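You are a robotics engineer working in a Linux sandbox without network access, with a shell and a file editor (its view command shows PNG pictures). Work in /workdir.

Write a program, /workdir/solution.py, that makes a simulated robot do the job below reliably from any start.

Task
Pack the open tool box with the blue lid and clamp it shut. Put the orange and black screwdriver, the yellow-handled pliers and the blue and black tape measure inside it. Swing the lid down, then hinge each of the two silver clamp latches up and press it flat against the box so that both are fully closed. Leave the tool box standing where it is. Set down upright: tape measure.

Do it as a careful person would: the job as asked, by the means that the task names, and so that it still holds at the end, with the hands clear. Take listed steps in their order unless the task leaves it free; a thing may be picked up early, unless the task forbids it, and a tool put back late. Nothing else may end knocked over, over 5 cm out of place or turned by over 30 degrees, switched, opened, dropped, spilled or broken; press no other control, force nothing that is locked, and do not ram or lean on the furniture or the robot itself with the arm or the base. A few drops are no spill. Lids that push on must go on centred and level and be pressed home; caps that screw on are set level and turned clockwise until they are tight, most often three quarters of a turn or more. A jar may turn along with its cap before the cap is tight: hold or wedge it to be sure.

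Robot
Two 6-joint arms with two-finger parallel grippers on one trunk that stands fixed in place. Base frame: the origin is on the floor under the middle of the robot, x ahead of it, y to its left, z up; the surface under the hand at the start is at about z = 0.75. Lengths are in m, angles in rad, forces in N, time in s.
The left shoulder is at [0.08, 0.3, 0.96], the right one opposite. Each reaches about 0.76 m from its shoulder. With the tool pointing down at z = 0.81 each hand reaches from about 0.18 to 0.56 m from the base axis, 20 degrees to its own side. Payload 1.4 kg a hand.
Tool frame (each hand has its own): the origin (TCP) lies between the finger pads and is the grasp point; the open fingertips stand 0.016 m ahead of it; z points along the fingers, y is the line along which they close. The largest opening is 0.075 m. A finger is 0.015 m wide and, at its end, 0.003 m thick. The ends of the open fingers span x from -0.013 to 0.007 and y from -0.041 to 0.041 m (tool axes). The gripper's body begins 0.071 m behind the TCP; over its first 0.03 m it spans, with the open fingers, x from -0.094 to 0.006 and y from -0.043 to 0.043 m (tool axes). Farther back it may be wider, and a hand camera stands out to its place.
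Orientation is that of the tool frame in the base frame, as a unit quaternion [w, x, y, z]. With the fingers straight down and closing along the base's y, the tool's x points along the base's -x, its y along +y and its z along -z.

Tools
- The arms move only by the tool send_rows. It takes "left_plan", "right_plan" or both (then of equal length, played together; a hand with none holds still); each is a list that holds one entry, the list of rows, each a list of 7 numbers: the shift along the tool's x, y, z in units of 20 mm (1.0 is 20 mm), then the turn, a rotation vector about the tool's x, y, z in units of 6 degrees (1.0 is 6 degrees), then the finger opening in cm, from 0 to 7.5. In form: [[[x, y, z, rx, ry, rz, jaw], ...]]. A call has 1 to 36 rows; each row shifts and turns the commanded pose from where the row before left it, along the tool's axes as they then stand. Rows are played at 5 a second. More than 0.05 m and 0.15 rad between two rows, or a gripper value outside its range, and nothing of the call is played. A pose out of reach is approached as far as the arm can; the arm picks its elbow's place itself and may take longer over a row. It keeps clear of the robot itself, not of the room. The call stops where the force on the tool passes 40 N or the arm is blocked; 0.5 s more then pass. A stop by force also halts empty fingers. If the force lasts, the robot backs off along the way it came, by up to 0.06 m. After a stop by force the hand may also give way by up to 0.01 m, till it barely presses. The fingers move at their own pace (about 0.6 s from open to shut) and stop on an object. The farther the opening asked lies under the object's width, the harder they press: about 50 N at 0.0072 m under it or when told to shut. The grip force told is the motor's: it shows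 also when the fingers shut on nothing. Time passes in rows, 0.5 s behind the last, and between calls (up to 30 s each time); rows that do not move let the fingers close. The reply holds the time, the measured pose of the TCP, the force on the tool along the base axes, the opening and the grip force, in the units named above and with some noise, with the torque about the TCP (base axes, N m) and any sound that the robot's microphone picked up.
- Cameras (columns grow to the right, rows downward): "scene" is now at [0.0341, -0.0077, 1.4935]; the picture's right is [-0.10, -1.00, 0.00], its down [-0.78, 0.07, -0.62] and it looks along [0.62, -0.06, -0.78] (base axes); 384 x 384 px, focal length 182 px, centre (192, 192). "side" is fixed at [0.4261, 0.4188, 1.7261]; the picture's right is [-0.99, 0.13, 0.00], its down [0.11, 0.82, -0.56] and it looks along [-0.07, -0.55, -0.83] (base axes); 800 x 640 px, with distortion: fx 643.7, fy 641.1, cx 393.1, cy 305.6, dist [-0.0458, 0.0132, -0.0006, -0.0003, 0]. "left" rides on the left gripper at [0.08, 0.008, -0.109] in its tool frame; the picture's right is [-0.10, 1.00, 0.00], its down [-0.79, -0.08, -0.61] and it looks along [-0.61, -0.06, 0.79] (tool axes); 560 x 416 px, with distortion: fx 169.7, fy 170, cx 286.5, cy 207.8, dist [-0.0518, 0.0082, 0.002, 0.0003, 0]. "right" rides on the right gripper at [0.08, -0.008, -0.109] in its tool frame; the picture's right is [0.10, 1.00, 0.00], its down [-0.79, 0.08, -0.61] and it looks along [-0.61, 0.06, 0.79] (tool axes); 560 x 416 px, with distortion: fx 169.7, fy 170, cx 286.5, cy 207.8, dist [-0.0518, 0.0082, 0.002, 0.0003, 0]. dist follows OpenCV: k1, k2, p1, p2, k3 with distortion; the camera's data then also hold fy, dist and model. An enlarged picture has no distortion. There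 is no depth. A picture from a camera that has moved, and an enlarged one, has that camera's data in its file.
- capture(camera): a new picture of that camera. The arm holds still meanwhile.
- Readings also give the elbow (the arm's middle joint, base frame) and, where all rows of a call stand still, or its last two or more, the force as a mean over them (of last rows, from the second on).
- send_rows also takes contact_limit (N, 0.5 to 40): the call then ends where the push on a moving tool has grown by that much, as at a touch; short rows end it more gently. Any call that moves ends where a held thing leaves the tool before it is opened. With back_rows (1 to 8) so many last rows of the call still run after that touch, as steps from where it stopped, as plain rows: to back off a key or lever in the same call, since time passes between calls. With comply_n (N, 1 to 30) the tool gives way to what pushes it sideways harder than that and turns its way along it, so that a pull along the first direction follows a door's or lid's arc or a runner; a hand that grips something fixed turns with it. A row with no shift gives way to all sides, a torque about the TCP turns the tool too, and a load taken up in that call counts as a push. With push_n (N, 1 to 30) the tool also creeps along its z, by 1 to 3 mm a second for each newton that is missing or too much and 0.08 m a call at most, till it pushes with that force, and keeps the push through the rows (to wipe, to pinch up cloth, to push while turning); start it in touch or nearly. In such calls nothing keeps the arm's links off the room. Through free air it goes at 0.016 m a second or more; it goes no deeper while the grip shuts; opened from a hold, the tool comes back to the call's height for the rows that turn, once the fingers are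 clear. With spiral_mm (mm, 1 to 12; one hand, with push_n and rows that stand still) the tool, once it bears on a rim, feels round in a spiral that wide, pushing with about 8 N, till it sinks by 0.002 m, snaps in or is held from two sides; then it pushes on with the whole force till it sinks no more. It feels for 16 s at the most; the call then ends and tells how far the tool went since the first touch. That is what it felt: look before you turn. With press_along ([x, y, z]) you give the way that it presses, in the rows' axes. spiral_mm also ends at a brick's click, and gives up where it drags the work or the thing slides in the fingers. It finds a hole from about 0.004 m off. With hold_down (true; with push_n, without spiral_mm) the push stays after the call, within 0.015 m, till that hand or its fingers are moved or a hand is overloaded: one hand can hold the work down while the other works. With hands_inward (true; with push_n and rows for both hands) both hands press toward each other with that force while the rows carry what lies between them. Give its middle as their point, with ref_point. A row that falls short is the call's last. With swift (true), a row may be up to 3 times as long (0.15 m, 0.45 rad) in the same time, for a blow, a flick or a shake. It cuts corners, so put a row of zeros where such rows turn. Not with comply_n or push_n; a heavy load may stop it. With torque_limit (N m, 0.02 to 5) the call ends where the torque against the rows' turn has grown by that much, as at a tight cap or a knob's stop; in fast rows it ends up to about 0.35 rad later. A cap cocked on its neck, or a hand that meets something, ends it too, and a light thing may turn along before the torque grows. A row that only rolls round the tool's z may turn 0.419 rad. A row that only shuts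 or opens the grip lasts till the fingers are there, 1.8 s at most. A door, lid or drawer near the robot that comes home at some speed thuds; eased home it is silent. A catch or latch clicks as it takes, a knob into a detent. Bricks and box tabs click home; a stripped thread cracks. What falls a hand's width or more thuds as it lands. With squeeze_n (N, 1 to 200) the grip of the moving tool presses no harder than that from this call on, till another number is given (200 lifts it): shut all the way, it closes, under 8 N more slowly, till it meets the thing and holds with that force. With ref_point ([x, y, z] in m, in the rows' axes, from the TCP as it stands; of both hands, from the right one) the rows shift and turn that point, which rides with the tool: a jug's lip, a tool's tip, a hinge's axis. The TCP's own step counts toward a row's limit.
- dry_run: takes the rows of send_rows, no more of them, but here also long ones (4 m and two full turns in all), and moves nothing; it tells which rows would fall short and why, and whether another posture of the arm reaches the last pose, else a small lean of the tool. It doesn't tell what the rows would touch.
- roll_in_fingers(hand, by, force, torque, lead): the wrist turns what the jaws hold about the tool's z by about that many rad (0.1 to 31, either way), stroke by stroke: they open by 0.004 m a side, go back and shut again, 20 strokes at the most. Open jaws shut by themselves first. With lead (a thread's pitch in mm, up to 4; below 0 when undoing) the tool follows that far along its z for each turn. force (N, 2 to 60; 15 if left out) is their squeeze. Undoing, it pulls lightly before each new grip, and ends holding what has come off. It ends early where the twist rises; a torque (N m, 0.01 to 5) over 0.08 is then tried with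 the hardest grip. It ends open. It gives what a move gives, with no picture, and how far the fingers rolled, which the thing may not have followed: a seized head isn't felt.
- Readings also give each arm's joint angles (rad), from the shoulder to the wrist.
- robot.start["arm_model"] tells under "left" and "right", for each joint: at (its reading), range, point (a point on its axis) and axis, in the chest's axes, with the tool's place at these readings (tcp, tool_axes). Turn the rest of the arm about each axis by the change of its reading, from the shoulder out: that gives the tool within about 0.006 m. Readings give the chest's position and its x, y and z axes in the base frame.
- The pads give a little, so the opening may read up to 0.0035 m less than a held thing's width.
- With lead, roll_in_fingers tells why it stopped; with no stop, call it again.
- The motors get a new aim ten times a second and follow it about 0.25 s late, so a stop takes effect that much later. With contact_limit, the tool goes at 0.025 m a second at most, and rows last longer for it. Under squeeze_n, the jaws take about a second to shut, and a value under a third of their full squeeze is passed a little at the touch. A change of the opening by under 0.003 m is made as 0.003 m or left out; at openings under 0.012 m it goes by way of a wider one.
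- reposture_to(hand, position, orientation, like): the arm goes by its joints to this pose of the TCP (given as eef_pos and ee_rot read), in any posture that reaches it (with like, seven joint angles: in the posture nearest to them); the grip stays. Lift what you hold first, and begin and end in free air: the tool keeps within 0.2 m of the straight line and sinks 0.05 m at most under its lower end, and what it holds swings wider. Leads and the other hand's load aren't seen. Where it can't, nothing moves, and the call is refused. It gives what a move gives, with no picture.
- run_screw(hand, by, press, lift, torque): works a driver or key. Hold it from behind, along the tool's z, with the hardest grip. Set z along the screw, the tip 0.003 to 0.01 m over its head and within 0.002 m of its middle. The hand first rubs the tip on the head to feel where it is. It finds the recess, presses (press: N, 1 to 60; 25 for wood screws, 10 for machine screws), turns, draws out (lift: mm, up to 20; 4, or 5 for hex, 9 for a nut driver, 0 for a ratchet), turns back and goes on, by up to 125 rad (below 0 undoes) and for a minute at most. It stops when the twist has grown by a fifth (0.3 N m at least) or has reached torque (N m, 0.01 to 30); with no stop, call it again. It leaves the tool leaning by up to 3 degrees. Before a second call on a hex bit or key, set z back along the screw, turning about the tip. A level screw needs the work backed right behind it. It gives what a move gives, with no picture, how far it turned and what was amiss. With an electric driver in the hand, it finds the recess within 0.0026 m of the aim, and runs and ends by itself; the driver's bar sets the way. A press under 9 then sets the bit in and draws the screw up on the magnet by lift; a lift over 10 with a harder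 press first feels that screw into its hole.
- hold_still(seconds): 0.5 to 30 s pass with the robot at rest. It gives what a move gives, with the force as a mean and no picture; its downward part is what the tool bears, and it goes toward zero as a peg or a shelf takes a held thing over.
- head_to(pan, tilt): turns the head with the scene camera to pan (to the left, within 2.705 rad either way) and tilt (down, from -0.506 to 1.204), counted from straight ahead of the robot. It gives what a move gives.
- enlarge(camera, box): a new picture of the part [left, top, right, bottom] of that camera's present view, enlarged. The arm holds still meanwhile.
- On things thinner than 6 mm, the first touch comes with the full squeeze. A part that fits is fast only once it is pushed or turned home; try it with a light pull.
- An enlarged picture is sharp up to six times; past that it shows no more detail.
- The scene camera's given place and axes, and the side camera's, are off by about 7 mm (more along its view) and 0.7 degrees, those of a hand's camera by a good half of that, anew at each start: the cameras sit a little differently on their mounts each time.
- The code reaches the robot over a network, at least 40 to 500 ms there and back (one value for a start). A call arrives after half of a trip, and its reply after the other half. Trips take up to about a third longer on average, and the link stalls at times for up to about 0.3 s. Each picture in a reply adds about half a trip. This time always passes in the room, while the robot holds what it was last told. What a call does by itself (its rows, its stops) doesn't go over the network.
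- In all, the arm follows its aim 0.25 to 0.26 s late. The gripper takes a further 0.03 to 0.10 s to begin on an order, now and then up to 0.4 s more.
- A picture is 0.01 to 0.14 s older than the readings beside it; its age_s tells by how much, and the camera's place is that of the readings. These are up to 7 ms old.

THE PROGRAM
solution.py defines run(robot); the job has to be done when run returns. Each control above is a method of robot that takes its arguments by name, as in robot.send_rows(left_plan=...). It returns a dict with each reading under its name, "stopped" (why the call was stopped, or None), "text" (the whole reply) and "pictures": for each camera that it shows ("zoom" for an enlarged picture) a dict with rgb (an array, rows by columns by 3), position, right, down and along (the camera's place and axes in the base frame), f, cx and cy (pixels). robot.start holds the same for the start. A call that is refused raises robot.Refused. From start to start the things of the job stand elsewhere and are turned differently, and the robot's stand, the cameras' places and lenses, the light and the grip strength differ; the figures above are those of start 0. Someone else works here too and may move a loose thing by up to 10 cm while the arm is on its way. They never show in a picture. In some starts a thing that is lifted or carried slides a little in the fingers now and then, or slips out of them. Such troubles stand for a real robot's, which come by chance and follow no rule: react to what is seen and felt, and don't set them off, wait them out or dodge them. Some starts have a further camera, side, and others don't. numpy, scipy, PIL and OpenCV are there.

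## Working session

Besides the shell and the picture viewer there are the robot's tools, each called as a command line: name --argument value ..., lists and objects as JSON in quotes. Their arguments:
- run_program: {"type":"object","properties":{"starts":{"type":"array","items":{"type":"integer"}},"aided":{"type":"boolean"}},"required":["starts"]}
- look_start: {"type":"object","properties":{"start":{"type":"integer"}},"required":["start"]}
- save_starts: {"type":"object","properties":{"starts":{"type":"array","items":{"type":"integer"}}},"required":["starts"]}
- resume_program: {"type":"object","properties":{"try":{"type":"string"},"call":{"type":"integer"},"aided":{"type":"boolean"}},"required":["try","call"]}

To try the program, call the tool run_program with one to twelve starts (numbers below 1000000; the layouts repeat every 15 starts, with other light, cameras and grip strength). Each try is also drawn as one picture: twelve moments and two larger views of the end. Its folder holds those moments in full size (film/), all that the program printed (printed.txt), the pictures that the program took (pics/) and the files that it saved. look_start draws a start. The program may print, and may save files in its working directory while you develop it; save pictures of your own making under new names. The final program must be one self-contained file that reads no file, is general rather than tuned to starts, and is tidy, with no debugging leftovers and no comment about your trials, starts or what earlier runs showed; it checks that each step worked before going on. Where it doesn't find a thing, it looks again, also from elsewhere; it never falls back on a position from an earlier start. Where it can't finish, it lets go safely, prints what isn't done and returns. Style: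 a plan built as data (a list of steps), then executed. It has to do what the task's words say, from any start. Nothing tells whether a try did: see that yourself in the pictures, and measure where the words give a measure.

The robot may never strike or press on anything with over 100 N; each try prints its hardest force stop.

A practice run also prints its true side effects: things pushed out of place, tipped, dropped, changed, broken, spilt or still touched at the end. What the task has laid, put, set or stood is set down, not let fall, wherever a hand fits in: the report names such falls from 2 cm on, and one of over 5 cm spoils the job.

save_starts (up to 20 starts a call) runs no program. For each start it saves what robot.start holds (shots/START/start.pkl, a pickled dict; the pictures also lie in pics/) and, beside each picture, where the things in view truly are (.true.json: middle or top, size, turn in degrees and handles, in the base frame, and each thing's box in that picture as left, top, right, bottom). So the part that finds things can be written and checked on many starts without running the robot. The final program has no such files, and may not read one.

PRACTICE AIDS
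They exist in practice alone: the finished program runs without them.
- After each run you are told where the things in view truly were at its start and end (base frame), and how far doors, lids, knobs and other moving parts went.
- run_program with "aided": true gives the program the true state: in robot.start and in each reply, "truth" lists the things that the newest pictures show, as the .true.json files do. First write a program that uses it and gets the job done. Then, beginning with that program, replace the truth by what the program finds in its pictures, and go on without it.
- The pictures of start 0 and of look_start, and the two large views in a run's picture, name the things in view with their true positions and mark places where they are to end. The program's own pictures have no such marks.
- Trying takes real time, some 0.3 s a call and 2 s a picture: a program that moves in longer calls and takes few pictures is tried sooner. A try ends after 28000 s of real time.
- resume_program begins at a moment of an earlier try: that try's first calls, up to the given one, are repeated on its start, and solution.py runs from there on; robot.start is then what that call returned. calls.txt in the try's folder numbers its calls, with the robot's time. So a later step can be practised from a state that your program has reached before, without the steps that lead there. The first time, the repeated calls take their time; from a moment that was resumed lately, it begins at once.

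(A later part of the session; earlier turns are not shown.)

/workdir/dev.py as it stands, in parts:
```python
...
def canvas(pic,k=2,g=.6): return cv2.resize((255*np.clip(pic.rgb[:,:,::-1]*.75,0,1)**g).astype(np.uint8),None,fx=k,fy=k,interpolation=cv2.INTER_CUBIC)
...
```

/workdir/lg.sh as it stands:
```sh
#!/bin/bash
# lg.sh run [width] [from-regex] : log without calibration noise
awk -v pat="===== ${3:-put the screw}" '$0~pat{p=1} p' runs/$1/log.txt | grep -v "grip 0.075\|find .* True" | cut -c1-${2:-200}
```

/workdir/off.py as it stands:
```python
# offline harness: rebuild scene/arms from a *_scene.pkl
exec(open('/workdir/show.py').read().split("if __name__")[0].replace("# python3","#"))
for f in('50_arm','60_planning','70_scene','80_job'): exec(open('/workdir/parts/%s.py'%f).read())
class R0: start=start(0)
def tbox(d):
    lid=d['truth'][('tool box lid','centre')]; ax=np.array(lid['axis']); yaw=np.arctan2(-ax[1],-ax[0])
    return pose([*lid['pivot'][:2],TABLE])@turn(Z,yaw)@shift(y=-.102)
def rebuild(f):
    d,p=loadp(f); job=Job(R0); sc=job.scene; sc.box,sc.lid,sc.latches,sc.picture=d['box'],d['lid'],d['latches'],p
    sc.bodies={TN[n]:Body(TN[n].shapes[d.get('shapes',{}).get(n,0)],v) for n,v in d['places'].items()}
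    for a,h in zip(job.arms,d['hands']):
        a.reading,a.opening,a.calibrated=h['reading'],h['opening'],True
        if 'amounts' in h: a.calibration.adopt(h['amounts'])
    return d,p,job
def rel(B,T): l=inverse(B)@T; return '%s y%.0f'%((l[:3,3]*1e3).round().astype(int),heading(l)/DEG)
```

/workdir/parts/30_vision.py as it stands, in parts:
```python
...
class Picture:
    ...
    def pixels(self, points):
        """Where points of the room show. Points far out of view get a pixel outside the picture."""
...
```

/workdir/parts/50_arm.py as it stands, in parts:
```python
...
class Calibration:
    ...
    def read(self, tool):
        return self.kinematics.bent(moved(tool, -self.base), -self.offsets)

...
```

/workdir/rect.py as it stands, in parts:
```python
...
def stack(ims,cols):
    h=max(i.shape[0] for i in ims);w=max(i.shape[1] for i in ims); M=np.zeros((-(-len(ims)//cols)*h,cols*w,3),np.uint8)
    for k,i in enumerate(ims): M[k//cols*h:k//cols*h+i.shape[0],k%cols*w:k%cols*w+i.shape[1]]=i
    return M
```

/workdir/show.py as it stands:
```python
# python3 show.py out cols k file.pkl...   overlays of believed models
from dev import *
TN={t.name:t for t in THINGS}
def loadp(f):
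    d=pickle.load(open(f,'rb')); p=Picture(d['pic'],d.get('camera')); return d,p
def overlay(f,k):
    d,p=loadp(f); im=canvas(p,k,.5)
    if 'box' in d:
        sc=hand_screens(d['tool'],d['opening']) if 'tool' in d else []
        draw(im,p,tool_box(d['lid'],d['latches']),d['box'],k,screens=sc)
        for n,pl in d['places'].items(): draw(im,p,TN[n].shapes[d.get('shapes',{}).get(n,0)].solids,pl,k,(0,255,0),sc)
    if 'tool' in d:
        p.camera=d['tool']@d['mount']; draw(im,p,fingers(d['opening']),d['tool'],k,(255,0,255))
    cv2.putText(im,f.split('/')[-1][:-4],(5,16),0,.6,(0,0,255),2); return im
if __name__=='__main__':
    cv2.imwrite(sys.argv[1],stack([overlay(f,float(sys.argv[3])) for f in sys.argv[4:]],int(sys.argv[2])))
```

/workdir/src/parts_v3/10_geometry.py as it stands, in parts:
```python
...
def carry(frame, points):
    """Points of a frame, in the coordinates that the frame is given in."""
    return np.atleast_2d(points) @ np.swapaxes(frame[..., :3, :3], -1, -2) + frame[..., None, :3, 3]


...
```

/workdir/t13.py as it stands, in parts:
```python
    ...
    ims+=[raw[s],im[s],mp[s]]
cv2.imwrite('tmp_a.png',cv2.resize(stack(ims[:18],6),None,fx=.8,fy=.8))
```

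run_program --starts '[11,13,18,15,36,20]' --aided true

```text
start 11: the program ran to its end; ended at 643 s after 334 calls; force stops 0; side effects: none; picture: runs/026_start11/film.png
truly, at the start (base frame, m): cross screwdriver middle [0.283, -0.071, 0.765], turned -135.0 degrees; tool box top [0.587, -0.092, 0.754], turned -45.0 degrees; pliers middle [0.56, 0.217, 0.758], turned -135.0 degrees; tape measure middle [0.424, 0.071, 0.783], turned -135.0 degrees; tool box lid middle [0.706, 0.028, 0.965], turned to 105.0 degrees (shut 0.0, open 105.0); left tool box latch middle [0.412, -0.108, 0.832], turned to 90.0 degrees (shut 0.0, open 90.0); right tool box latch middle [0.571, -0.267, 0.832], turned to 90.0 degrees (shut 0.0, open 90.0); test lamp switch middle [0.464, -0.479, 0.779], turned to 7.0 degrees (shut -7.0, open 7.0); violet test lamp middle [0.495, -0.475, 0.792], turned 97.0 degrees; tool box middle [0.584, -0.095, 0.811], turned -45.0 degrees; tracker power switch middle [0.386, -0.598, 0.8], turned to -7.0 degrees (shut -7.0, open 7.0); violet test lamp cord middle [0.216, -0.544, 0.756]; calibration key middle [0.315, -0.668, 0.798], slid to -0.0 (shut 0.0, open 0.005)
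truly, at the end (base frame, m): cross screwdriver middle [0.637, -0.082, 0.762], turned -57.0 degrees; tool box top [0.587, -0.093, 0.754], turned -45.0 degrees; pliers middle [0.59, -0.114, 0.762], turned 135.0 degrees; tape measure middle [0.486, -0.025, 0.787], turned -137.0 degrees; tool box lid middle [0.585, -0.095, 0.915], turned to -0.0 degrees (shut 0.0, open 105.0); left tool box latch middle [0.427, -0.094, 0.871], turned to 0.0 degrees (shut 0.0, open 90.0); right tool box latch middle [0.584, -0.253, 0.871], turned to 0.0 degrees (shut 0.0, open 90.0); test lamp switch middle [0.464, -0.479, 0.779], turned to 7.0 degrees (shut -7.0, open 7.0); violet test lamp middle [0.495, -0.475, 0.792], turned 97.0 degrees; tracker power switch middle [0.386, -0.598, 0.8], turned to -7.0 degrees (shut -7.0, open 7.0); log key middle [0.35, -0.633, 0.798], slid to -0.0 (shut 0.0, open 0.005); violet test lamp cord middle [0.216, -0.544, 0.756]; calibration key middle [0.315, -0.668, 0.798], slid to -0.0 (shut 0.0, open 0.005); record key middle [0.279, -0.704, 0.798], slid to -0.0 (shut 0.0, open 0.005); blue marker box middle [0.598, -0.697, 0.784], turned -147.0 degrees; tool box middle [0.583, -0.096, 0.811], turned -45.0 degrees
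truly, parts that move: tool box lid turns from 0 (shut) to 105 (open) degrees: 105 at the start, -0 to 105 on the way, -0 at the end; left tool box latch turns from 0 (shut) to 90 (open) degrees: 90 at the start, -0 to 90 on the way, 0 at the end; right tool box latch turns from 0 (shut) to 90 (open) degrees: 90 at the start, -0 to 90 on the way, 0 at the end; test lamp switch turns from -7 (shut) to 7 (open) degrees: 7 at the start, 7 to 7 on the way, 7 at the end; tracker power switch turns from -7 (shut) to 7 (open) degrees: -7 at the start, -7 to -7 on the way, -7 at the end; calibration key slides from 0 (shut) to 5 (open) mm: -0 at the start, -0 to -0 on the way, -0 at the end; log key slides from 0 (shut) to 5 (open) mm: -0 at the start, -0 to -0 on the way, -0 at the end; record key slides from 0 (shut) to 5 (open) mm: -0 at the start, -0 to -0 on the way, -0 at the end
While trying to put the screwdriver in the box: the right hand lost what it held.
The tool box is packed and clamped shut.

start 13: the program ran to its end; ended at 951 s after 409 calls; force stops 0; side effects: none; picture: runs/026_start13/film.png
truly, at the start (base frame, m): cross screwdriver middle [0.283, -0.071, 0.765], turned -135.0 degrees; tool box top [0.587, -0.092, 0.754], turned -45.0 degrees; pliers middle [0.56, 0.217, 0.758], turned -135.0 degrees; tape measure middle [0.424, 0.071, 0.783], turned -135.0 degrees; tool box lid middle [0.706, 0.028, 0.965], turned to 105.0 degrees (shut 0.0, open 105.0); left tool box latch middle [0.412, -0.108, 0.832], turned to 90.0 degrees (shut 0.0, open 90.0); right tool box latch middle [0.571, -0.267, 0.832], turned to 90.0 degrees (shut 0.0, open 90.0); test lamp switch middle [0.464, -0.479, 0.779], turned to 7.0 degrees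 (shut -7.0, open 7.0); violet test lamp middle [0.495, -0.475, 0.792], turned 97.0 degrees; tool box middle [0.584, -0.095, 0.811], turned -45.0 degrees; tracker power switch middle [0.386, -0.598, 0.8], turned to -7.0 degrees (shut -7.0, open 7.0); violet test lamp cord middle [0.216, -0.544, 0.756]; log key middle [0.35, -0.633, 0.798], slid to -0.0 (shut 0.0, open 0.005)
truly, at the end (base frame, m): cross screwdriver middle [0.647, -0.105, 0.769], turned -41.0 degrees; tool box top [0.6, -0.103, 0.754], turned -44.0 degrees; pliers middle [0.658, -0.16, 0.762], turned 135.0 degrees; tape measure middle [0.496, -0.032, 0.787], turned 136.0 degrees; tool box lid middle [0.598, -0.105, 0.915], turned to -0.0 degrees (shut 0.0, open 105.0); left tool box latch middle [0.44, -0.108, 0.871], turned to 0.0 degrees (shut 0.0, open 90.0); right tool box latch middle [0.602, -0.263, 0.871], turned to 0.0 degrees (shut 0.0, open 90.0); test lamp switch middle [0.464, -0.479, 0.779], turned to 7.0 degrees (shut -7.0, open 7.0); violet test lamp middle [0.495, -0.475, 0.792], turned 97.0 degrees; tracker power switch middle [0.386, -0.598, 0.8], turned to -7.0 degrees (shut -7.0, open 7.0); log key middle [0.35, -0.633, 0.798], slid to -0.0 (shut 0.0, open 0.005); violet test lamp cord middle [0.216, -0.544, 0.756]; calibration key middle [0.315, -0.668, 0.798], slid to -0.0 (shut 0.0, open 0.005); record key middle [0.279, -0.704, 0.798], slid to -0.0 (shut 0.0, open 0.005); tool box middle [0.597, -0.106, 0.811], turned -44.0 degrees; blue marker box middle [0.598, -0.697, 0.784], turned -147.0 degrees
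truly, parts that move: tool box lid turns from 0 (shut) to 105 (open) degrees: 105 at the start, -0 to 105 on the way, -0 at the end; left tool box latch turns from 0 (shut) to 90 (open) degrees: 90 at the start, -0 to 90 on the way, 0 at the end; right tool box latch turns from 0 (shut) to 90 (open) degrees: 90 at the start, -0 to 90 on the way, 0 at the end; test lamp switch turns from -7 (shut) to 7 (open) degrees: 7 at the start, 7 to 7 on the way, 7 at the end; tracker power switch turns from -7 (shut) to 7 (open) degrees: -7 at the start, -7 to -7 on the way, -7 at the end; log key slides from 0 (shut) to 5 (open) mm: -0 at the start, -0 to -0 on the way, -0 at the end; mailer box lid turns from 0 (shut) to 125 (open) degrees: -0 at the start, -0 to -0 on the way, -0 at the end; calibration key slides from 0 (shut) to 5 (open) mm: -0 at the start, -0 to -0 on the way, -0 at the end
While trying to put the screwdriver in the box: the hand does not find the screwdriver in the place expected.
While trying to put the screwdriver in the box: something is in the way of the screwdriver.
While trying to put the tape measure in the box: something is in the way of the tape measure.
The tool box is packed and clamped shut.

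start 18: the program ran to its end; ended at 668 s after 357 calls; force stops 0; side effects: none; picture: runs/026_start18/film.png
truly, at the start (base frame, m): cross screwdriver middle [0.318, -0.035, 0.765], turned -135.0 degrees; tool box top [0.622, -0.057, 0.754], turned -45.0 degrees; pliers middle [0.595, 0.252, 0.758], turned -135.0 degrees; tape measure middle [0.459, 0.107, 0.783], turned -135.0 degrees; tool box lid middle [0.742, 0.063, 0.965], turned to 105.0 degrees (shut 0.0, open 105.0); left tool box latch middle [0.448, -0.073, 0.832], turned to 90.0 degrees (shut 0.0, open 90.0); right tool box latch middle [0.606, -0.231, 0.832], turned to 90.0 degrees (shut 0.0, open 90.0); test lamp switch middle [0.499, -0.444, 0.779], turned to 7.0 degrees (shut -7.0, open 7.0); violet test lamp middle [0.531, -0.44, 0.792], turned 97.0 degrees; tracker power switch middle [0.421, -0.562, 0.8], turned to -7.0 degrees (shut -7.0, open 7.0); violet test lamp cord middle [0.251, -0.509, 0.756]; log key middle [0.385, -0.598, 0.798], slid to -0.0 (shut 0.0, open 0.005); tool box middle [0.619, -0.06, 0.811], turned -45.0 degrees; record key middle [0.315, -0.668, 0.798], slid to -0.0 (shut 0.0, open 0.005); blue marker box middle [0.633, -0.661, 0.784], turned -147.0 degrees
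truly, at the end (base frame, m): cross screwdriver middle [0.661, -0.04, 0.769], turned -66.0 degrees; tool box top [0.623, -0.059, 0.754], turned -46.0 degrees; pliers middle [0.625, -0.071, 0.762], turned 125.0 degrees; tape measure middle [0.515, 0.017, 0.787], turned 135.0 degrees; tool box lid middle [0.621, -0.061, 0.915], turned to -0.0 degrees (shut 0.0, open 105.0); left tool box latch middle [0.463, -0.058, 0.871], turned to 0.0 degrees (shut 0.0, open 90.0); right tool box latch middle [0.619, -0.219, 0.871], turned to 0.0 degrees (shut 0.0, open 90.0); test lamp switch middle [0.499, -0.444, 0.779], turned to 7.0 degrees (shut -7.0, open 7.0); tracker power switch middle [0.421, -0.562, 0.8], turned to -7.0 degrees (shut -7.0, open 7.0); violet test lamp middle [0.531, -0.44, 0.792], turned 97.0 degrees; log key middle [0.385, -0.598, 0.798], slid to -0.0 (shut 0.0, open 0.005); violet test lamp cord middle [0.251, -0.509, 0.756]; calibration key middle [0.35, -0.633, 0.798], slid to -0.0 (shut 0.0, open 0.005); record key middle [0.315, -0.668, 0.798], slid to -0.0 (shut 0.0, open 0.005); marker tracker cord middle [0.195, -0.697, 0.762]; violet test lamp plug middle [0.056, -0.636, 0.825], turned 135.0 degrees
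truly, parts that move: tool box lid turns from 0 (shut) to 105 (open) degrees: 105 at the start, -0 to 105 on the way, -0 at the end; left tool box latch turns from 0 (shut) to 90 (open) degrees: 90 at the start, -0 to 90 on the way, 0 at the end; right tool box latch turns from 0 (shut) to 90 (open) degrees: 90 at the start, -0 to 90 on the way, 0 at the end; test lamp switch turns from -7 (shut) to 7 (open) degrees: 7 at the start, 7 to 7 on the way, 7 at the end; tracker power switch turns from -7 (shut) to 7 (open) degrees: -7 at the start, -7 to -7 on the way, -7 at the end; log key slides from 0 (shut) to 5 (open) mm: -0 at the start, -0 to -0 on the way, -0 at the end; record key slides from 0 (shut) to 5 (open) mm: -0 at the start, -0 to -0 on the way, -0 at the end; calibration key slides from 0 (shut) to 5 (open) mm: -0 at the start, -0 to -0 on the way, -0 at the end
While trying to put the pliers in the box: the left hand lost what it held.
While trying to put the pliers in the box: the hand does not find the pliers in the place expected.
While trying to hinge the right latch up: the right arm stopped: out of reach.
The tool box is packed and clamped shut.

start 15: the program ran to its end; ended at 998 s after 301 calls; force stops 0; side effects: pliers on the floor; pliers was dropped, not set down; pliers was let fall 81 cm into its place; picture: runs/026_start15/film.png
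truly, at the start (base frame, m): cross screwdriver middle [0.247, -0.177, 0.765], turned -135.0 degrees; tool box top [0.552, -0.198, 0.754], turned -45.0 degrees; pliers middle [0.524, 0.111, 0.758], turned -135.0 degrees; tape measure middle [0.389, -0.035, 0.783], turned -135.0 degrees; tool box lid middle [0.671, -0.078, 0.965], turned to 105.0 degrees (shut 0.0, open 105.0); left tool box latch middle [0.377, -0.214, 0.832], turned to 90.0 degrees (shut 0.0, open 90.0); right tool box latch middle [0.535, -0.373, 0.832], turned to 90.0 degrees (shut 0.0, open 90.0); tool box middle [0.548, -0.201, 0.811], turned -45.0 degrees; test lamp switch middle [0.428, -0.585, 0.779], turned to 7.0 degrees (shut -7.0, open 7.0); violet test lamp middle [0.46, -0.582, 0.792], turned 97.0 degrees; tracker power switch middle [0.35, -0.704, 0.8], turned to -7.0 degrees (shut -7.0, open 7.0); violet test lamp cord middle [0.18, -0.65, 0.756]
truly, at the end (base frame, m): cross screwdriver middle [0.634, -0.208, 0.769], turned 122.0 degrees; tool box top [0.552, -0.198, 0.754], turned -45.0 degrees; pliers middle [0.239, 0.176, 0.008], turned -82.0 degrees; tape measure middle [0.389, -0.035, 0.783], turned -135.0 degrees; tool box lid middle [0.671, -0.079, 0.965], turned to 105.0 degrees (shut 0.0, open 105.0); left tool box latch middle [0.377, -0.214, 0.832], turned to 90.0 degrees (shut 0.0, open 90.0); right tool box latch middle [0.535, -0.373, 0.832], turned to 90.0 degrees (shut 0.0, open 90.0); test lamp switch middle [0.428, -0.585, 0.779], turned to 7.0 degrees (shut -7.0, open 7.0); violet test lamp middle [0.46, -0.582, 0.792], turned 97.0 degrees; tool box middle [0.548, -0.201, 0.811], turned -45.0 degrees; tracker power switch middle [0.35, -0.704, 0.8], turned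 to -7.0 degrees (shut -7.0, open 7.0); violet test lamp cord middle [0.18, -0.65, 0.756]; log key middle [0.315, -0.739, 0.798], slid to -0.0 (shut 0.0, open 0.005); calibration key middle [0.279, -0.774, 0.798], slid to -0.0 (shut 0.0, open 0.005)
truly, parts that move: tool box lid turns from 0 (shut) to 105 (open) degrees: 105 at the start, 105 to 105 on the way, 105 at the end; left tool box latch turns from 0 (shut) to 90 (open) degrees: 90 at the start, 90 to 90 on the way, 90 at the end; right tool box latch turns from 0 (shut) to 90 (open) degrees: 90 at the start, 90 to 90 on the way, 90 at the end; test lamp switch turns from -7 (shut) to 7 (open) degrees: 7 at the start, 7 to 7 on the way, 7 at the end; tracker power switch turns from -7 (shut) to 7 (open) degrees: -7 at the start, -7 to -7 on the way, -7 at the end; log key slides from 0 (shut) to 5 (open) mm: -0 at the start, -0 to -0 on the way, -0 at the end; calibration key slides from 0 (shut) to 5 (open) mm: -0 at the start, -0 to -0 on the way, -0 at the end; mailer box lid turns from 0 (shut) to 125 (open) degrees: -0 at the start, -0 to -0 on the way, -0 at the end
While trying to put the pliers in the box: the left hand lost what it held.
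While trying to put the pliers in the box: no camera shows the pliers.
While trying to put the pliers in the box: no camera shows the pliers.
While trying to put the pliers in the box: no camera shows the pliers.
While trying to put the pliers in the box: no camera shows the pliers.
While trying to put the pliers in the box: no camera shows the pliers.
While trying to put the pliers in the box: no camera shows the pliers.
While trying to put the pliers in the box: no camera shows the pliers.
Not done: put the pliers in the box; set the pliers down there by hand; put the tape measure in the box; set the tape measure down there by hand; swing the lid down; hinge the left latch up; press the left latch flat; hinge the right latch up; press the right latch flat.

start 36: the program ran to its end; ended at 694 s after 333 calls; force stops 0; side effects: none; picture: runs/026_start36/film.png
truly, at the start (base frame, m): cross screwdriver middle [0.212, -0.141, 0.765], turned -135.0 degrees; tool box top [0.516, -0.163, 0.754], turned -45.0 degrees; pliers middle [0.489, 0.146, 0.758], turned -135.0 degrees; tape measure middle [0.353, 0.001, 0.783], turned -135.0 degrees; tool box lid middle [0.636, -0.043, 0.965], turned to 105.0 degrees (shut 0.0, open 105.0); left tool box latch middle [0.341, -0.179, 0.832], turned to 90.0 degrees (shut 0.0, open 90.0); right tool box latch middle [0.5, -0.337, 0.832], turned to 90.0 degrees (shut 0.0, open 90.0); tool box middle [0.513, -0.166, 0.811], turned -45.0 degrees; violet test lamp middle [0.425, -0.546, 0.792], turned 97.0 degrees; test lamp switch middle [0.393, -0.55, 0.779], turned to 7.0 degrees (shut -7.0, open 7.0); tracker power switch middle [0.315, -0.668, 0.8], turned to -7.0 degrees (shut -7.0, open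 7.0); violet test lamp cord middle [0.145, -0.615, 0.756]; log key middle [0.279, -0.704, 0.798], slid to -0.0 (shut 0.0, open 0.005)
truly, at the end (base frame, m): cross screwdriver middle [0.594, -0.166, 0.769], turned 131.0 degrees; tool box top [0.516, -0.162, 0.754], turned -45.0 degrees; pliers middle [0.516, -0.198, 0.762], turned -62.0 degrees; tape measure middle [0.415, -0.072, 0.787], turned 136.0 degrees; tool box lid middle [0.514, -0.164, 0.915], turned to -0.0 degrees (shut 0.0, open 105.0); left tool box latch middle [0.356, -0.163, 0.871], turned to 0.0 degrees (shut 0.0, open 90.0); right tool box latch middle [0.513, -0.322, 0.871], turned to 0.0 degrees (shut 0.0, open 90.0); test lamp switch middle [0.393, -0.55, 0.779], turned to 7.0 degrees (shut -7.0, open 7.0); violet test lamp middle [0.425, -0.546, 0.792], turned 97.0 degrees; tool box middle [0.512, -0.165, 0.811], turned -45.0 degrees; tracker power switch middle [0.315, -0.668, 0.8], turned to -7.0 degrees (shut -7.0, open 7.0); log key middle [0.279, -0.704, 0.798], slid to -0.0 (shut 0.0, open 0.005); violet test lamp cord middle [0.145, -0.615, 0.756]; calibration key middle [0.244, -0.739, 0.798], slid to -0.0 (shut 0.0, open 0.005)
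truly, parts that move: tool box lid turns from 0 (shut) to 105 (open) degrees: 105 at the start, -0 to 105 on the way, -0 at the end; left tool box latch turns from 0 (shut) to 90 (open) degrees: 90 at the start, -0 to 90 on the way, 0 at the end; right tool box latch turns from 0 (shut) to 90 (open) degrees: 90 at the start, -0 to 90 on the way, 0 at the end; test lamp switch turns from -7 (shut) to 7 (open) degrees: 7 at the start, 7 to 7 on the way, 7 at the end; tracker power switch turns from -7 (shut) to 7 (open) degrees: -7 at the start, -7 to -7 on the way, -7 at the end; log key slides from 0 (shut) to 5 (open) mm: -0 at the start, -0 to -0 on the way, -0 at the end; calibration key slides from 0 (shut) to 5 (open) mm: -0 at the start, -0 to -0 on the way, -0 at the end; mailer box lid turns from 0 (shut) to 125 (open) degrees: -0 at the start, -0 to -0 on the way, -0 at the end
While trying to put the screwdriver in the box: the hand does not find the screwdriver in the place expected.
While trying to put the pliers in the box: the left hand lost what it held.
The tool box is packed and clamped shut.

start 20: the program ran to its end; ended at 585 s after 317 calls; force stops 0; side effects: none; picture: runs/026_start20/film.png
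truly, at the start (base frame, m): cross screwdriver middle [0.318, -0.106, 0.765], turned -135.0 degrees; tool box top [0.622, -0.127, 0.754], turned -45.0 degrees; pliers middle [0.595, 0.182, 0.758], turned -135.0 degrees; tape measure middle [0.459, 0.036, 0.783], turned -135.0 degrees; tool box lid middle [0.742, -0.008, 0.965], turned to 105.0 degrees (shut 0.0, open 105.0); left tool box latch middle [0.448, -0.144, 0.832], turned to 90.0 degrees (shut 0.0, open 90.0); right tool box latch middle [0.606, -0.302, 0.832], turned to 90.0 degrees (shut 0.0, open 90.0); test lamp switch middle [0.499, -0.515, 0.779], turned to 7.0 degrees (shut -7.0, open 7.0); violet test lamp middle [0.531, -0.511, 0.792], turned 97.0 degrees; tool box middle [0.619, -0.13, 0.811], turned -45.0 degrees; violet test lamp cord middle [0.251, -0.58, 0.756]; tracker power switch middle [0.421, -0.633, 0.8], turned to -7.0 degrees (shut -7.0, open 7.0); log key middle [0.385, -0.668, 0.798], slid to -0.0 (shut 0.0, open 0.005)
truly, at the end (base frame, m): cross screwdriver middle [0.663, -0.101, 0.769], turned 133.0 degrees; tool box top [0.622, -0.127, 0.754], turned -45.0 degrees; pliers middle [0.611, -0.146, 0.762], turned -61.0 degrees; tape measure middle [0.512, -0.069, 0.787], turned -135.0 degrees; tool box lid middle [0.62, -0.129, 0.915], turned to -0.0 degrees (shut 0.0, open 105.0); left tool box latch middle [0.462, -0.129, 0.871], turned to 0.0 degrees (shut 0.0, open 90.0); right tool box latch middle [0.62, -0.287, 0.871], turned to 0.0 degrees (shut 0.0, open 90.0); test lamp switch middle [0.499, -0.515, 0.779], turned to 7.0 degrees (shut -7.0, open 7.0); violet test lamp middle [0.531, -0.511, 0.792], turned 97.0 degrees; violet test lamp cord middle [0.251, -0.58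, 0.756]; tracker power switch middle [0.421, -0.633, 0.8], turned to -7.0 degrees (shut -7.0, open 7.0); log key middle [0.385, -0.668, 0.798], slid to -0.0 (shut 0.0, open 0.005); calibration key middle [0.35, -0.704, 0.798], slid to -0.0 (shut 0.0, open 0.005); record key middle [0.315, -0.739, 0.798], slid to -0.0 (shut 0.0, open 0.005); tool box middle [0.618, -0.131, 0.811], turned -45.0 degrees
truly, parts that move: tool box lid turns from 0 (shut) to 105 (open) degrees: 105 at the start, -0 to 105 on the way, -0 at the end; left tool box latch turns from 0 (shut) to 90 (open) degrees: 90 at the start, -0 to 90 on the way, 0 at the end; right tool box latch turns from 0 (shut) to 90 (open) degrees: 90 at the start, -0 to 90 on the way, 0 at the end; test lamp switch turns from -7 (shut) to 7 (open) degrees: 7 at the start, 7 to 7 on the way, 7 at the end; tracker power switch turns from -7 (shut) to 7 (open) degrees: -7 at the start, -7 to -7 on the way, -7 at the end; log key slides from 0 (shut) to 5 (open) mm: -0 at the start, -0 to -0 on the way, -0 at the end; record key slides from 0 (shut) to 5 (open) mm: -0 at the start, -0 to -0 on the way, -0 at the end; calibration key slides from 0 (shut) to 5 (open) mm: -0 at the start, -0 to -0 on the way, -0 at the end
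The tool box is packed and clamped shut.
```

```bash
cd /workdir && ./lg.sh 026_start15 190 "put the pliers" | head -24; echo; ./lg.sh 026_start11 190 | head -18; echo;  ./lg.sh 026_start18 190 "put the pliers" | head -18; echo; ./lg.sh 026_start36 190 "put the pliers" | head -20
```

```text
[83 233s] ===== put the pliers in the box
[83 233s] PLAN pliers grip 2 left rating 1.32 z [-0.2   0.22 -0.95] y [-0.05 -0.98 -0.21] rest [-254 -149    0] y142
[85 263s] 028_sight.pkl left sup 0.85 n 26 err [-0.1 -0.8  0.2] [ 0.2 -0.1  0. ] 
[85 263s]   follow True sup 0.94 n 99 0 [-235  194    0] y-91
[88 268s] 029_sight.pkl left sup 0.70 n 20 err [-2.  -1.7  0. ] [ 0.1  0.  -0.2] 
[88 268s]   follow True sup 0.80 n 86 0 [-235  186    0] y-91
[99 283s]   lowered mm [ 1.9  0.1 -1.4] deg [-0.2 -0.5  0.2] aim-read [ -4.   2. -13.] F [-3.5  0.5  3.4] fz [1, 2, 2, 0, 0, 2, 2, 1, 5, 6, 3]
[100 286s]   grip 0 12 -> 0.0152
[101 287s]   grip 0 200 -> 0.0144
[103 289s] 030_sight.pkl left sup 0.84 n 25 err [ 1.  -3.7  0.5] [0. 0. 0.] INHAND off [-8.  5.  1.] tilt 4 vs 3 yaw -135 vs -126
[104 295s] TEXT heard: thud, thud / stopped in row 14 (left hand): the held thing left the tool; the commanded pose is now the measured one
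>> While trying to put the pliers in the box: the left hand lost what it held.
[105 297s]   grip 0 200 -> 0.0000
[109 307s] 031_scene.pkl box [ 0.55  -0.204] -45.4 lid 105 latches 90.0 90.0 
      TRUE box [ 0.552 -0.198] -45 | 105.0 | 90.0 | 90.0 | cros [65 51 19] y167 t0 | plie [-486   43 -742] y-37 t179 | tape [-231    0   33] y-90 t1
[109 307s]   find pliers False None False
[109 307s] ===== put the pliers in the box
[111 314s] 032_sight.pkl left sup 0.89 n 132 err [0.4 0.6 0.7] [-0.1 -0.1  0. ] 
[111 314s]   find pliers False None False
[113 320s] 033_sight.pkl left sup 0.88 n 136 err [-0.4 -0.4 -0.2] [-0.   0.   0.1] 
[113 320s]   find pliers False None False
[115 326s] 034_sight.pkl left sup 0.81 n 137 err [ 0.8 -0.5  0.4] [-0.2 -0.1 -0. ] 
[115 326s]   find pliers False None False
[118 337s] 035_sight.pkl left sup 0.89 n 150 err [-1.  -2.6  0.4] [-0.3 -0.2 -0.2] 

[47 139s] ===== put the screwdriver in the box
[47 139s] PLAN screwdriver grip 0 right rating 1.31 z [-0.6  -0.11 -0.79] y [ 0.06 -0.99  0.09] rest [106  45   5] y-178
[49 154s] 022_sight.pkl right sup 0.82 n 77 err [ 1.2 -1.6 -1.8] [-0.  -0.1  0. ] 
[49 154s]   follow True sup 0.82 n 68 0 [-232 -151    0] y-89
[53 158s] 023_sight.pkl right sup 0.76 n 72 err [ 0.4  0.2 -2.1] [-0.2 -0.   0.1] 
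[53 158s]   follow True sup 0.75 n 64 0 [-232 -152    0] y-89
[60 165s]   lowered mm [0.6 0.2 2.1] deg [ 0.2 -0.3  0.3] aim-read [-3. -1. -5.] F [-3.6 -1.8  3.7] fz [3, 2, 0, 5, 5, 12, 4]
[61 169s]   grip 0 12 -> 0.0324
[62 170s]   grip 0 200 -> 0.0324
[64 172s] 024_sight.pkl right sup 0.70 n 64 err [ 0.1 -1.3 -3.1] [-0.1  0.  -0. ] INHAND off [-7. -3. -1.] tilt 2 vs 1 yaw -136 vs -131
[65 175s] TEXT stopped in row 10 (right hand): the held thing left the tool; the commanded pose is now the measured one
>> While trying to put the screwdriver in the box: the right hand lost what it held.
[66 177s]   grip 0 200 -> 0.0000
[70 186s] 025_scene.pkl box [ 0.584 -0.082] -45.1 lid 105 latches 90.0 90.0 
      TRUE box [ 0.587 -0.092] -45 | 105.0 | 90.0 | 90.0 | cros [-233 -138    8] y-68 t173 | plie [-238  200    8] y-90 t1 | tape [-231    0   33] y-90 t1
[70 186s] ===== put the screwdriver in the box
[70 186s] PLAN screwdriver grip 0 right rating 1.10 z [-0.31  0.4  -0.86] y [-0.38 -0.88 -0.28] rest [-23  52   5] y-14
[72 197s] 026_sight.pkl right sup 0.80 n 95 err [-0.6  0.9 -1.5] [-0.1 -0.2  0.2] 

[93 213s] ===== put the pliers in the box
[93 213s] PLAN pliers grip 2 left rating 0.54 z [-0.23  0.28 -0.93] y [-0.04 -0.96 -0.28] rest [-232 -224    0] y-78
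[95 240s] 028_sight.pkl left sup 0.57 n 30 err [ 1.  -2.4 -0.1] [-0.1  0.   0. ] 
[95 240s]   follow True sup 0.87 n 95 0 [-230  195    0] y-88
[98 244s] 029_sight.pkl left sup 0.82 n 38 err [-0.4 -4.1  0.6] [ 0.2  0.  -0. ] 
[98 244s]   follow True sup 0.86 n 86 0 [-230  192    0] y-90
[109 254s]   lowered mm [ 1.4 -0.2 -0. ] deg [ 0.1 -0.4 -0.1] aim-read [ -3.  -2. -17.] F [2.9 0.7 5.4] fz [1, -1, 0, 0, 1, 1, 3, 2, 4, 7, 5]
[110 257s]   grip 0 12 -> 0.0140
[111 258s]   grip 0 200 -> 0.0137
[112 260s] TEXT stopped in row 7 (left hand): the held thing left the tool; the commanded pose is now the measured one
>> While trying to put the pliers in the box: the left hand lost what it held.
[113 262s]   grip 0 200 -> 0.0000
[117 270s] 030_scene.pkl box [ 0.607 -0.05 ] -45.0 lid 105 latches 90.0 90.0 
      TRUE box [ 0.622 -0.056] -45 | 105.0 | 90.0 | 90.0 | cros [14 40 19] y-20 t0 | plie [-243  193    8] y-91 t1 | tape [-231    0   33] y-90 t1
[117 270s] ===== put the pliers in the box
[117 270s] PLAN pliers grip 2 left rating 0.55 z [-0.19  0.28 -0.94] y [ 0.01 -0.96 -0.29] rest [-168 -289    0] y-81
[119 305s] 031_sight.pkl left sup 0.58 n 31 err [ 1.4 -2.8  0.2] [-0.   0.   0.1] 
[119 305s]   follow True sup 0.89 n 93 0 [-235  188    0] y-90

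[86 230s] ===== put the pliers in the box
[86 230s] PLAN pliers grip 1 left rating 0.77 z [ 0.45  0.13 -0.88] y [-0.17  0.98  0.05] rest [-135 -214    6] y-51
[88 261s] 031_sight.pkl left sup 0.88 n 59 err [1.9 1.7 1.1] [0.2 0.  0.4] 
[88 261s]   follow True sup 0.98 n 112 0 [-232  197    0] y-89
[92 267s] 032_sight.pkl left sup 0.87 n 55 err [ 1.4  0.7 -0.4] [0.2 0.1 0.2] 
[92 267s]   follow True sup 0.84 n 103 0 [-234  198    0] y-91
[102 278s]   lowered mm [ 1.4 -1.  -0.7] deg [-0.3 -0.5  0.7] aim-read [ -4.   0. -14.] F [1.3 0.4 3.7] fz [2, 0, 1, 1, 2, 2, 2, 4, 8, 4]
[103 281s]   grip 0 12 -> 0.0139
[104 282s]   grip 0 200 -> 0.0133
[106 284s] 033_sight.pkl left sup 0.91 n 53 err [ 2.7  1.9 -2. ] [0.2 0.  0.3] INHAND off [  4. -14.   0.] tilt 3 vs 3 yaw -126 vs -138
[107 287s] TEXT stopped in row 4 (left hand): the held thing left the tool; the commanded pose is now the measured one
>> While trying to put the pliers in the box: the left hand lost what it held.
[108 288s]   grip 0 200 -> 0.0000
[112 299s] 034_scene.pkl box [ 0.5   -0.166] -44.7 lid 105 latches 90.0 90.0 
      TRUE box [ 0.517 -0.163] -45 | 105.0 | 90.0 | 90.0 | cros [57 53 19] y177 t0 | plie [-262  186    8] y-83 t1 | tape [-232    0   33] y-90 t1
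[112 299s] ===== put the pliers in the box
[112 299s] PLAN pliers grip 2 right rating 0.63 z [-0.54  0.37 -0.75] y [-0.16 -0.93 -0.34] rest [  13 -319    2] y151
[114 336s] 035_sight.pkl right sup 0.86 n 56 err [ 1.5  1.6 -1.9] [-0.1  0.1 -0. ] 
[114 336s]   follow True sup 0.82 n 79 1 [-252  189    0] y-83
[117 340s] 036_sight.pkl right sup 0.81 n 42 err [1.2 0.6 0.3] [-0.1  0.  -0. ] 
```

```bash
cd /workdir && ./lg.sh 026_start13 190 | grep -v "   at " | head -120
```

```text
[49 166s] ===== put the screwdriver in the box
[49 166s] PLAN screwdriver grip 0 right rating 1.35 z [-0.57 -0.14 -0.81] y [ 0.1  -0.99  0.1 ] rest [102  48   5] y-178
[51 182s] 022_sight.pkl right sup 0.83 n 76 err [ 0.5 -2.5 -1.3] [-0.  -0.1 -0.1] 
[51 182s]   follow True sup 0.84 n 75 0 [-231 -151    0] y-90
[54 186s] 023_sight.pkl right sup 0.72 n 71 err [-0.3 -2.4 -0.7] [-0.1  0.  -0.1] 
[54 186s]   follow False sup 0.00 n 68 0 [-231 -151    0] y-90
>> While trying to put the screwdriver in the box: the hand does not find the screwdriver in the place expected.
[57 196s] 024_scene.pkl box [ 0.593 -0.085] -45.4 lid 105 latches 90.0 90.0 
      TRUE box [ 0.587 -0.092] -45 | 105.0 | 90.0 | 90.0 | cros [-295 -271   15] y-89 t0 | plie [-238  200    8] y-90 t1 | tape [-231    0   33] y-90 t1
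[57 196s] ===== put the screwdriver in the box
[57 196s] PLAN screwdriver grip 0 right rating 1.36 z [ 0.35 -0.07 -0.93] y [ 0.03 -1.    0.09] rest [-17  38   5] y0
[59 208s] 025_sight.pkl right sup 0.59 n 32 err [0.4 0.5 0.7] [-0.  -0.2  0.1] 
[59 208s]   follow True sup 0.95 n 73 0 [-301 -222    0] y-88
[62 211s] 026_sight.pkl right sup 0.65 n 26 err [0.4 2.  0.4] [-0.  -0.1  0. ] 
[62 211s]   follow True sup 0.88 n 78 0 [-302 -221    0] y-89
[72 225s]   lowered mm [ 0.4 -0.3  4.4] deg [0.  0.  0.1] aim-read [ -0.  -2. -11.] F [-2.3 -0.6  3.9] fz [2, 0, 0, 0, 0, 2, 3, 4, 6, 4]
[73 229s]   grip 0 12 -> 0.0326
[74 231s]   grip 0 200 -> 0.0322
[76 233s] 027_sight.pkl right sup 0.61 n 23 err [ 0.1  1.9 -1. ] [-0.  -0.1  0.1] INHAND off [-5.  2. -3.] tilt 1 vs 0 yaw -135 vs -132
[78 241s] 028_sight.pkl right sup 0.65 n 78 err [ 0.3 -0.5 -1.5] [-0.1 -0.1 -0.1] INHAND off [ -3.  -0. -10.] tilt 31 vs 24 yaw -42 vs -45
[81 244s] 029_sight.pkl right sup 0.57 n 74 err [-0.9 -1.6  0.2] [-0.1 -0.1  0.1] INHAND off [ -3.   1. -12.] tilt 30 vs 23 yaw -42 vs -44
[90 256s]   lowered mm [ 2.8  0.6 17.7] deg [-0.1 -1.  -0.1] aim-read [-10.  -1. -15.] F [0.1 0.3 1.9] fz [2, 0, -1, -2, -1, 0, 2, 3, 2]
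[91 256s] 030_sight.pkl right sup 0.55 n 75 err [-1.  -0.3  0.5] [-0.2 -0.3  0.2] INHAND off [ -3.   1. -14.] tilt 31 vs 25 yaw -42 vs -45
[93 264s] 031_sight.pkl right sup 0.77 n 48 err [-1.5 -1.7  1.5] [-0.  -0.3 -0. ] INHAND off [ -6.   4. -11.] tilt 23 vs 20 yaw -133 vs -133
[99 272s] 032_sight.pkl right sup 0.65 n 23 err [ 0.8  1.7 -0.6] [-0.  -0.1  0.1] INHAND off [-6.  5. -7.] tilt 6 vs 1 yaw -132 vs -132
[107 282s]   lowered mm [-1.1  0.   6.4] deg [-0.3  0.3 -0.3] aim-read [  0.  -2. -10.] F [0.5 0.  3.7] fz [-3, 0, 2, 0, 2, 4, 6, 4]
[108 284s]   grip 0.048 200 -> 0.0482
>> While trying to put the screwdriver in the box: something is in the way of the screwdriver.
[112 295s] 033_scene.pkl box [ 0.593 -0.085] -45.4 lid 105 latches 90.0 90.0 
      TRUE box [ 0.587 -0.092] -45 | 105.0 | 90.0 | 90.0 | cros [-293 -271   15] y-88 t0 | plie [-238  200    8] y-90 t1 | tape [-231    0   33] y-90 t1
[112 295s] ===== put the screwdriver in the box
[112 295s] PLAN screwdriver grip 0 right rating 1.30 z [ 0.41 -0.1  -0.91] y [-0.07 -0.99  0.08] rest [-16  29   5] y1
[114 311s] 034_sight.pkl right sup 0.55 n 29 err [0.6 0.5 0.8] [-0.  -0.2  0.1] 
[114 311s]   follow True sup 0.92 n 73 0 [-301 -222    0] y-88
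[117 314s] 035_sight.pkl right sup 0.56 n 27 err [0.5 1.3 0.1] [ 0.1 -0.1  0.1] 
[117 314s]   follow True sup 0.92 n 72 0 [-301 -221    0] y-88
[127 328s]   lowered mm [-1.4 -1.1  4.5] deg [-0.8  0.5  0.1] aim-read [  1.   0. -12.] F [2.3 2.  3.4] fz [1, 1, 1, 0, 2, 2, 2, 4, 6, 3]
[128 332s]   grip 0 12 -> 0.0330
[129 334s]   grip 0 200 -> 0.0324
[131 336s] 036_sight.pkl right sup 0.71 n 21 err [ 0.   2.9 -0.8] [ 0.  -0.1  0.2] INHAND off [-6.  7. -4.] tilt 1 vs 1 yaw -135 vs -136
[133 346s] 037_sight.pkl right sup 0.65 n 97 err [-1.3 -1.3  0.1] [-0.1 -0.1  0. ] INHAND off [-3.  4. -1.] tilt 20 vs 21 yaw -43 vs -44
[136 349s] 038_sight.pkl right sup 0.63 n 93 err [-1.1 -0.4 -0. ] [-0.1 -0.1  0.1] INHAND off [-4.  4. -1.] tilt 20 vs 21 yaw -43 vs -44
[142 357s]   lowered mm [2.4 1.8 4.2] deg [ 0.2 -0.7  0. ] aim-read [ 1. -3. -2.] F [-4.  -3.5  1.6] fz [2, 1, 1, 2, 2, 2]
[143 359s]   grip 0.048 200 -> 0.0484
[147 371s] 039_scene.pkl box [ 0.593 -0.085] -45.4 lid 105 latches 90.0 90.0 
      TRUE box [ 0.587 -0.092] -45 | 105.0 | 90.0 | 90.0 | cros [35 31 19] y2 t22 | plie [-238  200    8] y-90 t1 | tape [-231    0   33] y-90 t1
[147 371s] ===== put the pliers in the box
[147 371s] PLAN pliers grip 2 left rating 0.54 z [-0.13  0.26 -0.96] y [ 0.01 -0.97 -0.26] rest [-190 -199    5] y175
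[149 405s] 040_sight.pkl left sup 0.94 n 35 err [-1.5 -2.  -0.7] [ 0.2 -0.1 -0. ] 
[149 405s]   follow True sup 0.91 n 95 0 [-232  196    0] y-91
[152 410s] 041_sight.pkl left sup 1.00 n 32 err [-1.5 -2.  -1.3] [ 0.2 -0.1 -0.1] 
[152 410s]   follow True sup 0.82 n 83 0 [-231  190    0] y-90
[163 426s]   lowered mm [ 0.4  0.7 -0.9] deg [-0.2  0.   0.2] aim-read [ -1.  -1. -15.] F [-2.7 -0.1  3.5] fz [-1, -2, 0, 0, 1, 2, 1, 2, 4, 5, 4]
[164 429s]   grip 0 12 -> 0.0154
[165 431s]   grip 0 200 -> 0.0148
[167 433s] 042_sight.pkl left sup 0.17 n 23 err [0. 0. 0.] [0. 0. 0.] INHAND off [-4.  5. -2.] tilt 4 vs 3 yaw -135 vs -122
[169 442s] 043_sight.pkl left sup 0.57 n 61 err [-0.8 -0.  -0.2] [-0.  -0.1  0. ] INHAND off [-2.  4. -4.] tilt 14 vs 16 yaw 121 vs 130
[172 446s] 044_sight.pkl left sup 0.49 n 53 err [0. 0. 0.] [0. 0. 0.] INHAND off [-3.  3. -3.] tilt 8 vs 8 yaw 121 vs 130
[179 455s]   lowered mm [-0.1  0.4  1.8] deg [-0.1  0.1  0. ] aim-read [ 1. -3. -4.] F [-2.   3.5  1.4] fz [0, 0, 1, 0, 0, 3, 1]
[180 458s]   grip 0.028 200 -> 0.0276
[184 469s] 045_scene.pkl box [ 0.593 -0.085] -45.4 lid 105 latches 90.0 90.0 
      TRUE box [ 0.587 -0.092] -45 | 105.0 | 90.0 | 90.0 | cros [35 31 19] y2 t22 | plie [-187 -201    8] y165 t1 | tape [-231    0   33] y-90 t1
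[184 469s] ===== put the pliers in the box
[184 469s] PLAN pliers grip 0 right rating 0.36 z [-0.29 -0.01 -0.96] y [-0.01  1.   -0.01] rest [ 78 -13   6] y179
[186 506s] 046_sight.pkl right sup 0.86 n 50 err [ 3.6 -2.3  1.3] [-0.  -0.  -0.1] 
[186 506s]   follow True sup 0.92 n 105 0 [-193 -208    0] y165
[191 514s] 047_sight.pkl right sup 0.83 n 46 err [ 2.9 -0.7  1.3] [-0.1 -0.  -0.1] 
[191 514s]   follow True sup 0.92 n 107 0 [-193 -208    0] y165
[200 528s]   lowered mm [ 0.5 -0.1  3.3] deg [-0.5 -0.1  0.2] aim-read [-3. -1. -9.] F [-1.4  0.2  6.6] fz [2, 0, 0, 2, 3, 2, 6, 10, 7]
[201 531s]   grip 0 12 -> 0.0512
[202 533s]   grip 0 200 -> 0.0508
[204 535s] 048_sight.pkl right sup 0.87 n 54 err [ 2.7 -0.2  1.5] [-0.1  0.  -0. ] INHAND off [-4. -9. -4.] tilt 2 vs 1 yaw 120 vs 121
[206 543s] 049_sight.pkl right sup 0.82 n 79 err [ 1.7  1.3 -1. ] [-0.1 -0.1  0.1] INHAND off [-2. -9. -1.] tilt 15 vs 14 yaw 133 vs 134
[211 549s] 050_sight.pkl right sup 0.51 n 115 err [ 1.8  1.5 -1.2] [-0.1 -0.1  0.1] INHAND off [-2. -9. -0.] tilt 12 vs 12 yaw 133 vs 134
[216 557s]   lowered mm [3.4 0.2 4.3] deg [-0.2 -1.   0.2] aim-read [ 3. -3.  1.] F [-2.7 -0.9 -0.6] fz [1, -1, 1, 2, -1]
[217 559s]   grip 0.068 200 -> 0.0676
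[221 570s] 051_scene.pkl box [ 0.593 -0.085] -45.4 lid 105 latches 90.0 90.0 
      TRUE box [ 0.587 -0.092] -45 | 105.0 | 90.0 | 90.0 | cros [35 31 19] y2 t22 | plie [81 -1 12] y179 t1 | tape [-231    0   33] y-90 t1
[221 570s] ===== put the tape measure in the box
[221 570s] PLAN tape measure grip 0 left rating 1.11 z [-0.3   0.33 -0.9 ] y [-0.   -0.94 -0.34] rest [-133  -12    4] y-179
[223 584s] 052_sight.pkl left sup 0.71 n 94 err [-0.2 -0.4  0.8] [-0.1 -0.1  0. ] 
[223 584s]   follow True sup 0.67 n 125 0 [-231    0    0] y-90
[226 588s] 053_sight.pkl left sup 0.76 n 79 err [ 1.6 -0.1  0.6] [-0.  -0.1 -0. ] 
[226 588s]   follow True sup 0.67 n 136 0 [-231    2    0] y-91
[233 602s]   grip 0 12 -> 0.0410
[234 604s]   grip 0 200 -> 0.0316
[236 606s] 054_sight.pkl left sup 0.61 n 51 err [-0.1 -0.2 -0.1] [ 0.1 -0.  -0.1] INHAND off [  1.   1. -10.] tilt 17 vs 16 yaw -136 vs -136
[238 614s] 055_sight.pkl left sup 0.85 n 101 err [-0.8  2.  -1.9] [ 0.  -0.1  0. ] INHAND off [  7.   0. -14.] tilt 5 vs 6 yaw 136 vs 136
[243 620s] 056_sight.pkl left sup 0.91 n 98 err [-0.7  2.8 -2.6] [-0.  -0.2  0. ] INHAND off [  7.   0. -14.] tilt 10 vs 0 yaw 136 vs 136
[248 627s]   lowered mm [ 1.8 -1.7 17. ] deg [-0.6 -1.1 -0.3] aim-read [ 3. -2. -6.] F [-9.1  8.2 -0.9] fz [-1, 3, 2, 1, -1]
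[249 627s] 057_sight.pkl left sup 0.97 n 103 err [-0.3  2.4 -1.8] [-0.1 -0.3  0.1] INHAND off [  7.  -0. -13.] tilt 9 vs 1 yaw 136 vs 135
[251 635s] 058_sight.pkl left sup 0.85 n 108 err [-0.7 -1.9  0.1] [ 0.1 -0.2 -0.3] INHAND off [  8.   0. -15.] tilt 5 vs 6 yaw -137 vs -137
[256 642s] 059_sight.pkl left sup 0.69 n 61 err [ 0.2 -0.9 -0.2] [-0.1  0.   0. ] INHAND off [  8.   1. -15.] tilt 10 vs 0 yaw -136 vs -136
[266 655s]   lowered mm [ 1.  -1.  17.8] deg [-0.3 -0.5 -0.2] aim-read [ 10.  -9. -17.] F [-5.2  4.4  8.4] fz [2, 1, 3, 4, 5, 5, 5, 8, 10, 8]
>> While trying to put the tape measure in the box: something is in the way of the tape measure.
[267 657s]   grip 0 200 -> 0.0316
[271 662s]   lowered mm [ 0.3  0.  12.5] deg [ 0.4 -0.1  0.2] aim-read [ 11. -11.  -7.] F [-1.   2.5  5.6] fz [0, 4, 8, 6]
[272 664s]   grip 0.049600000000000005 200 -> 0.0492
[276 673s] 060_scene.pkl box [ 0.606 -0.097] -44.3 lid 105 latches 90.0 90.0 
      TRUE box [ 0.599 -0.104] -44 | 105.0 | 90.0 | 90.0 | cros [36 31 19] y2 t22 | plie [81 -1 12] y179 t1 | tape [-248    0   33] y-93 t1
[276 673s] ===== put the tape measure in the box
[276 673s] PLAN tape measure grip 0 left rating 1.33 z [-0.38  0.21 -0.9 ] y [-0.   -0.97 -0.23] rest [-126  -19    4] y179
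[278 685s] 061_sight.pkl left sup 0.78 n 79 err [-0.  -0.4  0.7] [-0.1 -0.1  0. ] 
[278 685s]   follow True sup 0.65 n 145 0 [-247    0    0] y-94
[282 690s] 062_sight.pkl left sup 0.84 n 74 err [ 1.4 -0.1  0.9] [-0.  -0.1 -0. ] 
[282 690s]   follow True sup 0.81 n 129 0 [-246    1    0] y-94
[288 703s]   grip 0 12 -> 0.0322
[289 705s]   grip 0 200 -> 0.0318
[291 707s] 063_sight.pkl left sup 0.91 n 54 err [ 1.4 -1.9 -3.6] [ 0.1  0.  -0.3] INHAND off [ 0. -1.  4.] tilt 9 vs 10 yaw -137 vs -138
[293 716s] 064_sight.pkl left sup 0.90 n 97 err [-0.4  2.5 -2. ] [ 0.  -0.1  0. ] INHAND off [-1. -1. -4.] tilt 1 vs 2 yaw 137 vs 136
[297 720s] 065_sight.pkl left sup 0.96 n 105 err [-0.7  2.8 -2.7] [-0.  -0.1  0.1] INHAND off [-1. -0. -4.] tilt 2 vs 1 yaw 136 vs 136
[303 728s]   lowered mm [-0.5  0.   4. ] deg [ 0. -0.  0.] aim-read [ 7. -6.  0.] F [0.5 1.4 0.7] fz [0, 1, -2, 1, 2, 1]
[304 730s]   grip 0.049 200 -> 0.0488
[308 742s] 066_scene.pkl box [ 0.606 -0.097] -44.3 lid 105 latches 90.0 90.0 
      TRUE box [ 0.599 -0.104] -44 | 105.0 | 90.0 | 90.0 | cros [36 31 19] y2 t22 | plie [81 -1 12] y179 t1 | tape [-125  -19   37] y180 t1
[308 742s] ===== swing the lid down
[308 742s] SWEEP left rating 1.48 z [ 0.92  0.01 -0.39] [ 0.84  0.31 -0.44] x [-0.38  0.92 -0.09]
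[310 749s] 067_sight.pkl left sup 1.00 n 98 err [ 4.2 -3.5 -0. ] [-0.2 -0.1 -0. ] 
[311 749s] 068_sight.pkl left sup 1.00 n 98 err [ 4.1 -3.3 -0.1] [-0.2 -0.1 -0. ] 
[319 772s] TEXT heard: thud
```

```bash
cd /workdir && export OMP_NUM_THREADS=1 OPENBLAS_NUM_THREADS=1 && sed -n '103,106p' runs/026_start15/calls.txt | cut -c1-300; ls runs/026_start15/film; cat > t19.py <<'E'
exec(open('off.py').read())
ims=[]
for f in ('runs/026_start15/027_scene.pkl','runs/026_start18/027_scene.pkl','runs/026_start36/021_scene.pkl','runs/026_start20/021_scene.pkl'):
    d,p=loadp(f); k=760/p.size[0]; im=canvas(p,k,.7)
    for u in np.arange(-.4,.31,.1):
        for v in np.arange(-.4,.41,.1):
            q=(p.pixels(carry(d['box'],[u,v,0]))[0]+.5)*k
            cv2.circle(im,(int(q[0]),int(q[1])),2,(0,0,255),-1)
            if abs(v+.3)<.01 or abs(u+.4)<.01: cv2.putText(im,'%d,%d'%(round(u*10),round(v*10)),(int(q[0])+3,int(q[1])),0,.4,(0,0,255),1)
    ims.append(im)
cv2.imwrite('tmp_a.png',stack(ims,2))
E
python3 t19.py
```

```text
103 289.8 s capture
104 294.8 s send_rows
105 296.6 s send_rows
106 298.5 s send_rows
00_0s.png
01_25s.png
02_75s.png
03_108s.png
04_142s.png
05_211s.png
06_295s.png
07_434s.png
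08_548s.png
09_676s.png
10_938s.png
11_998s.png
```

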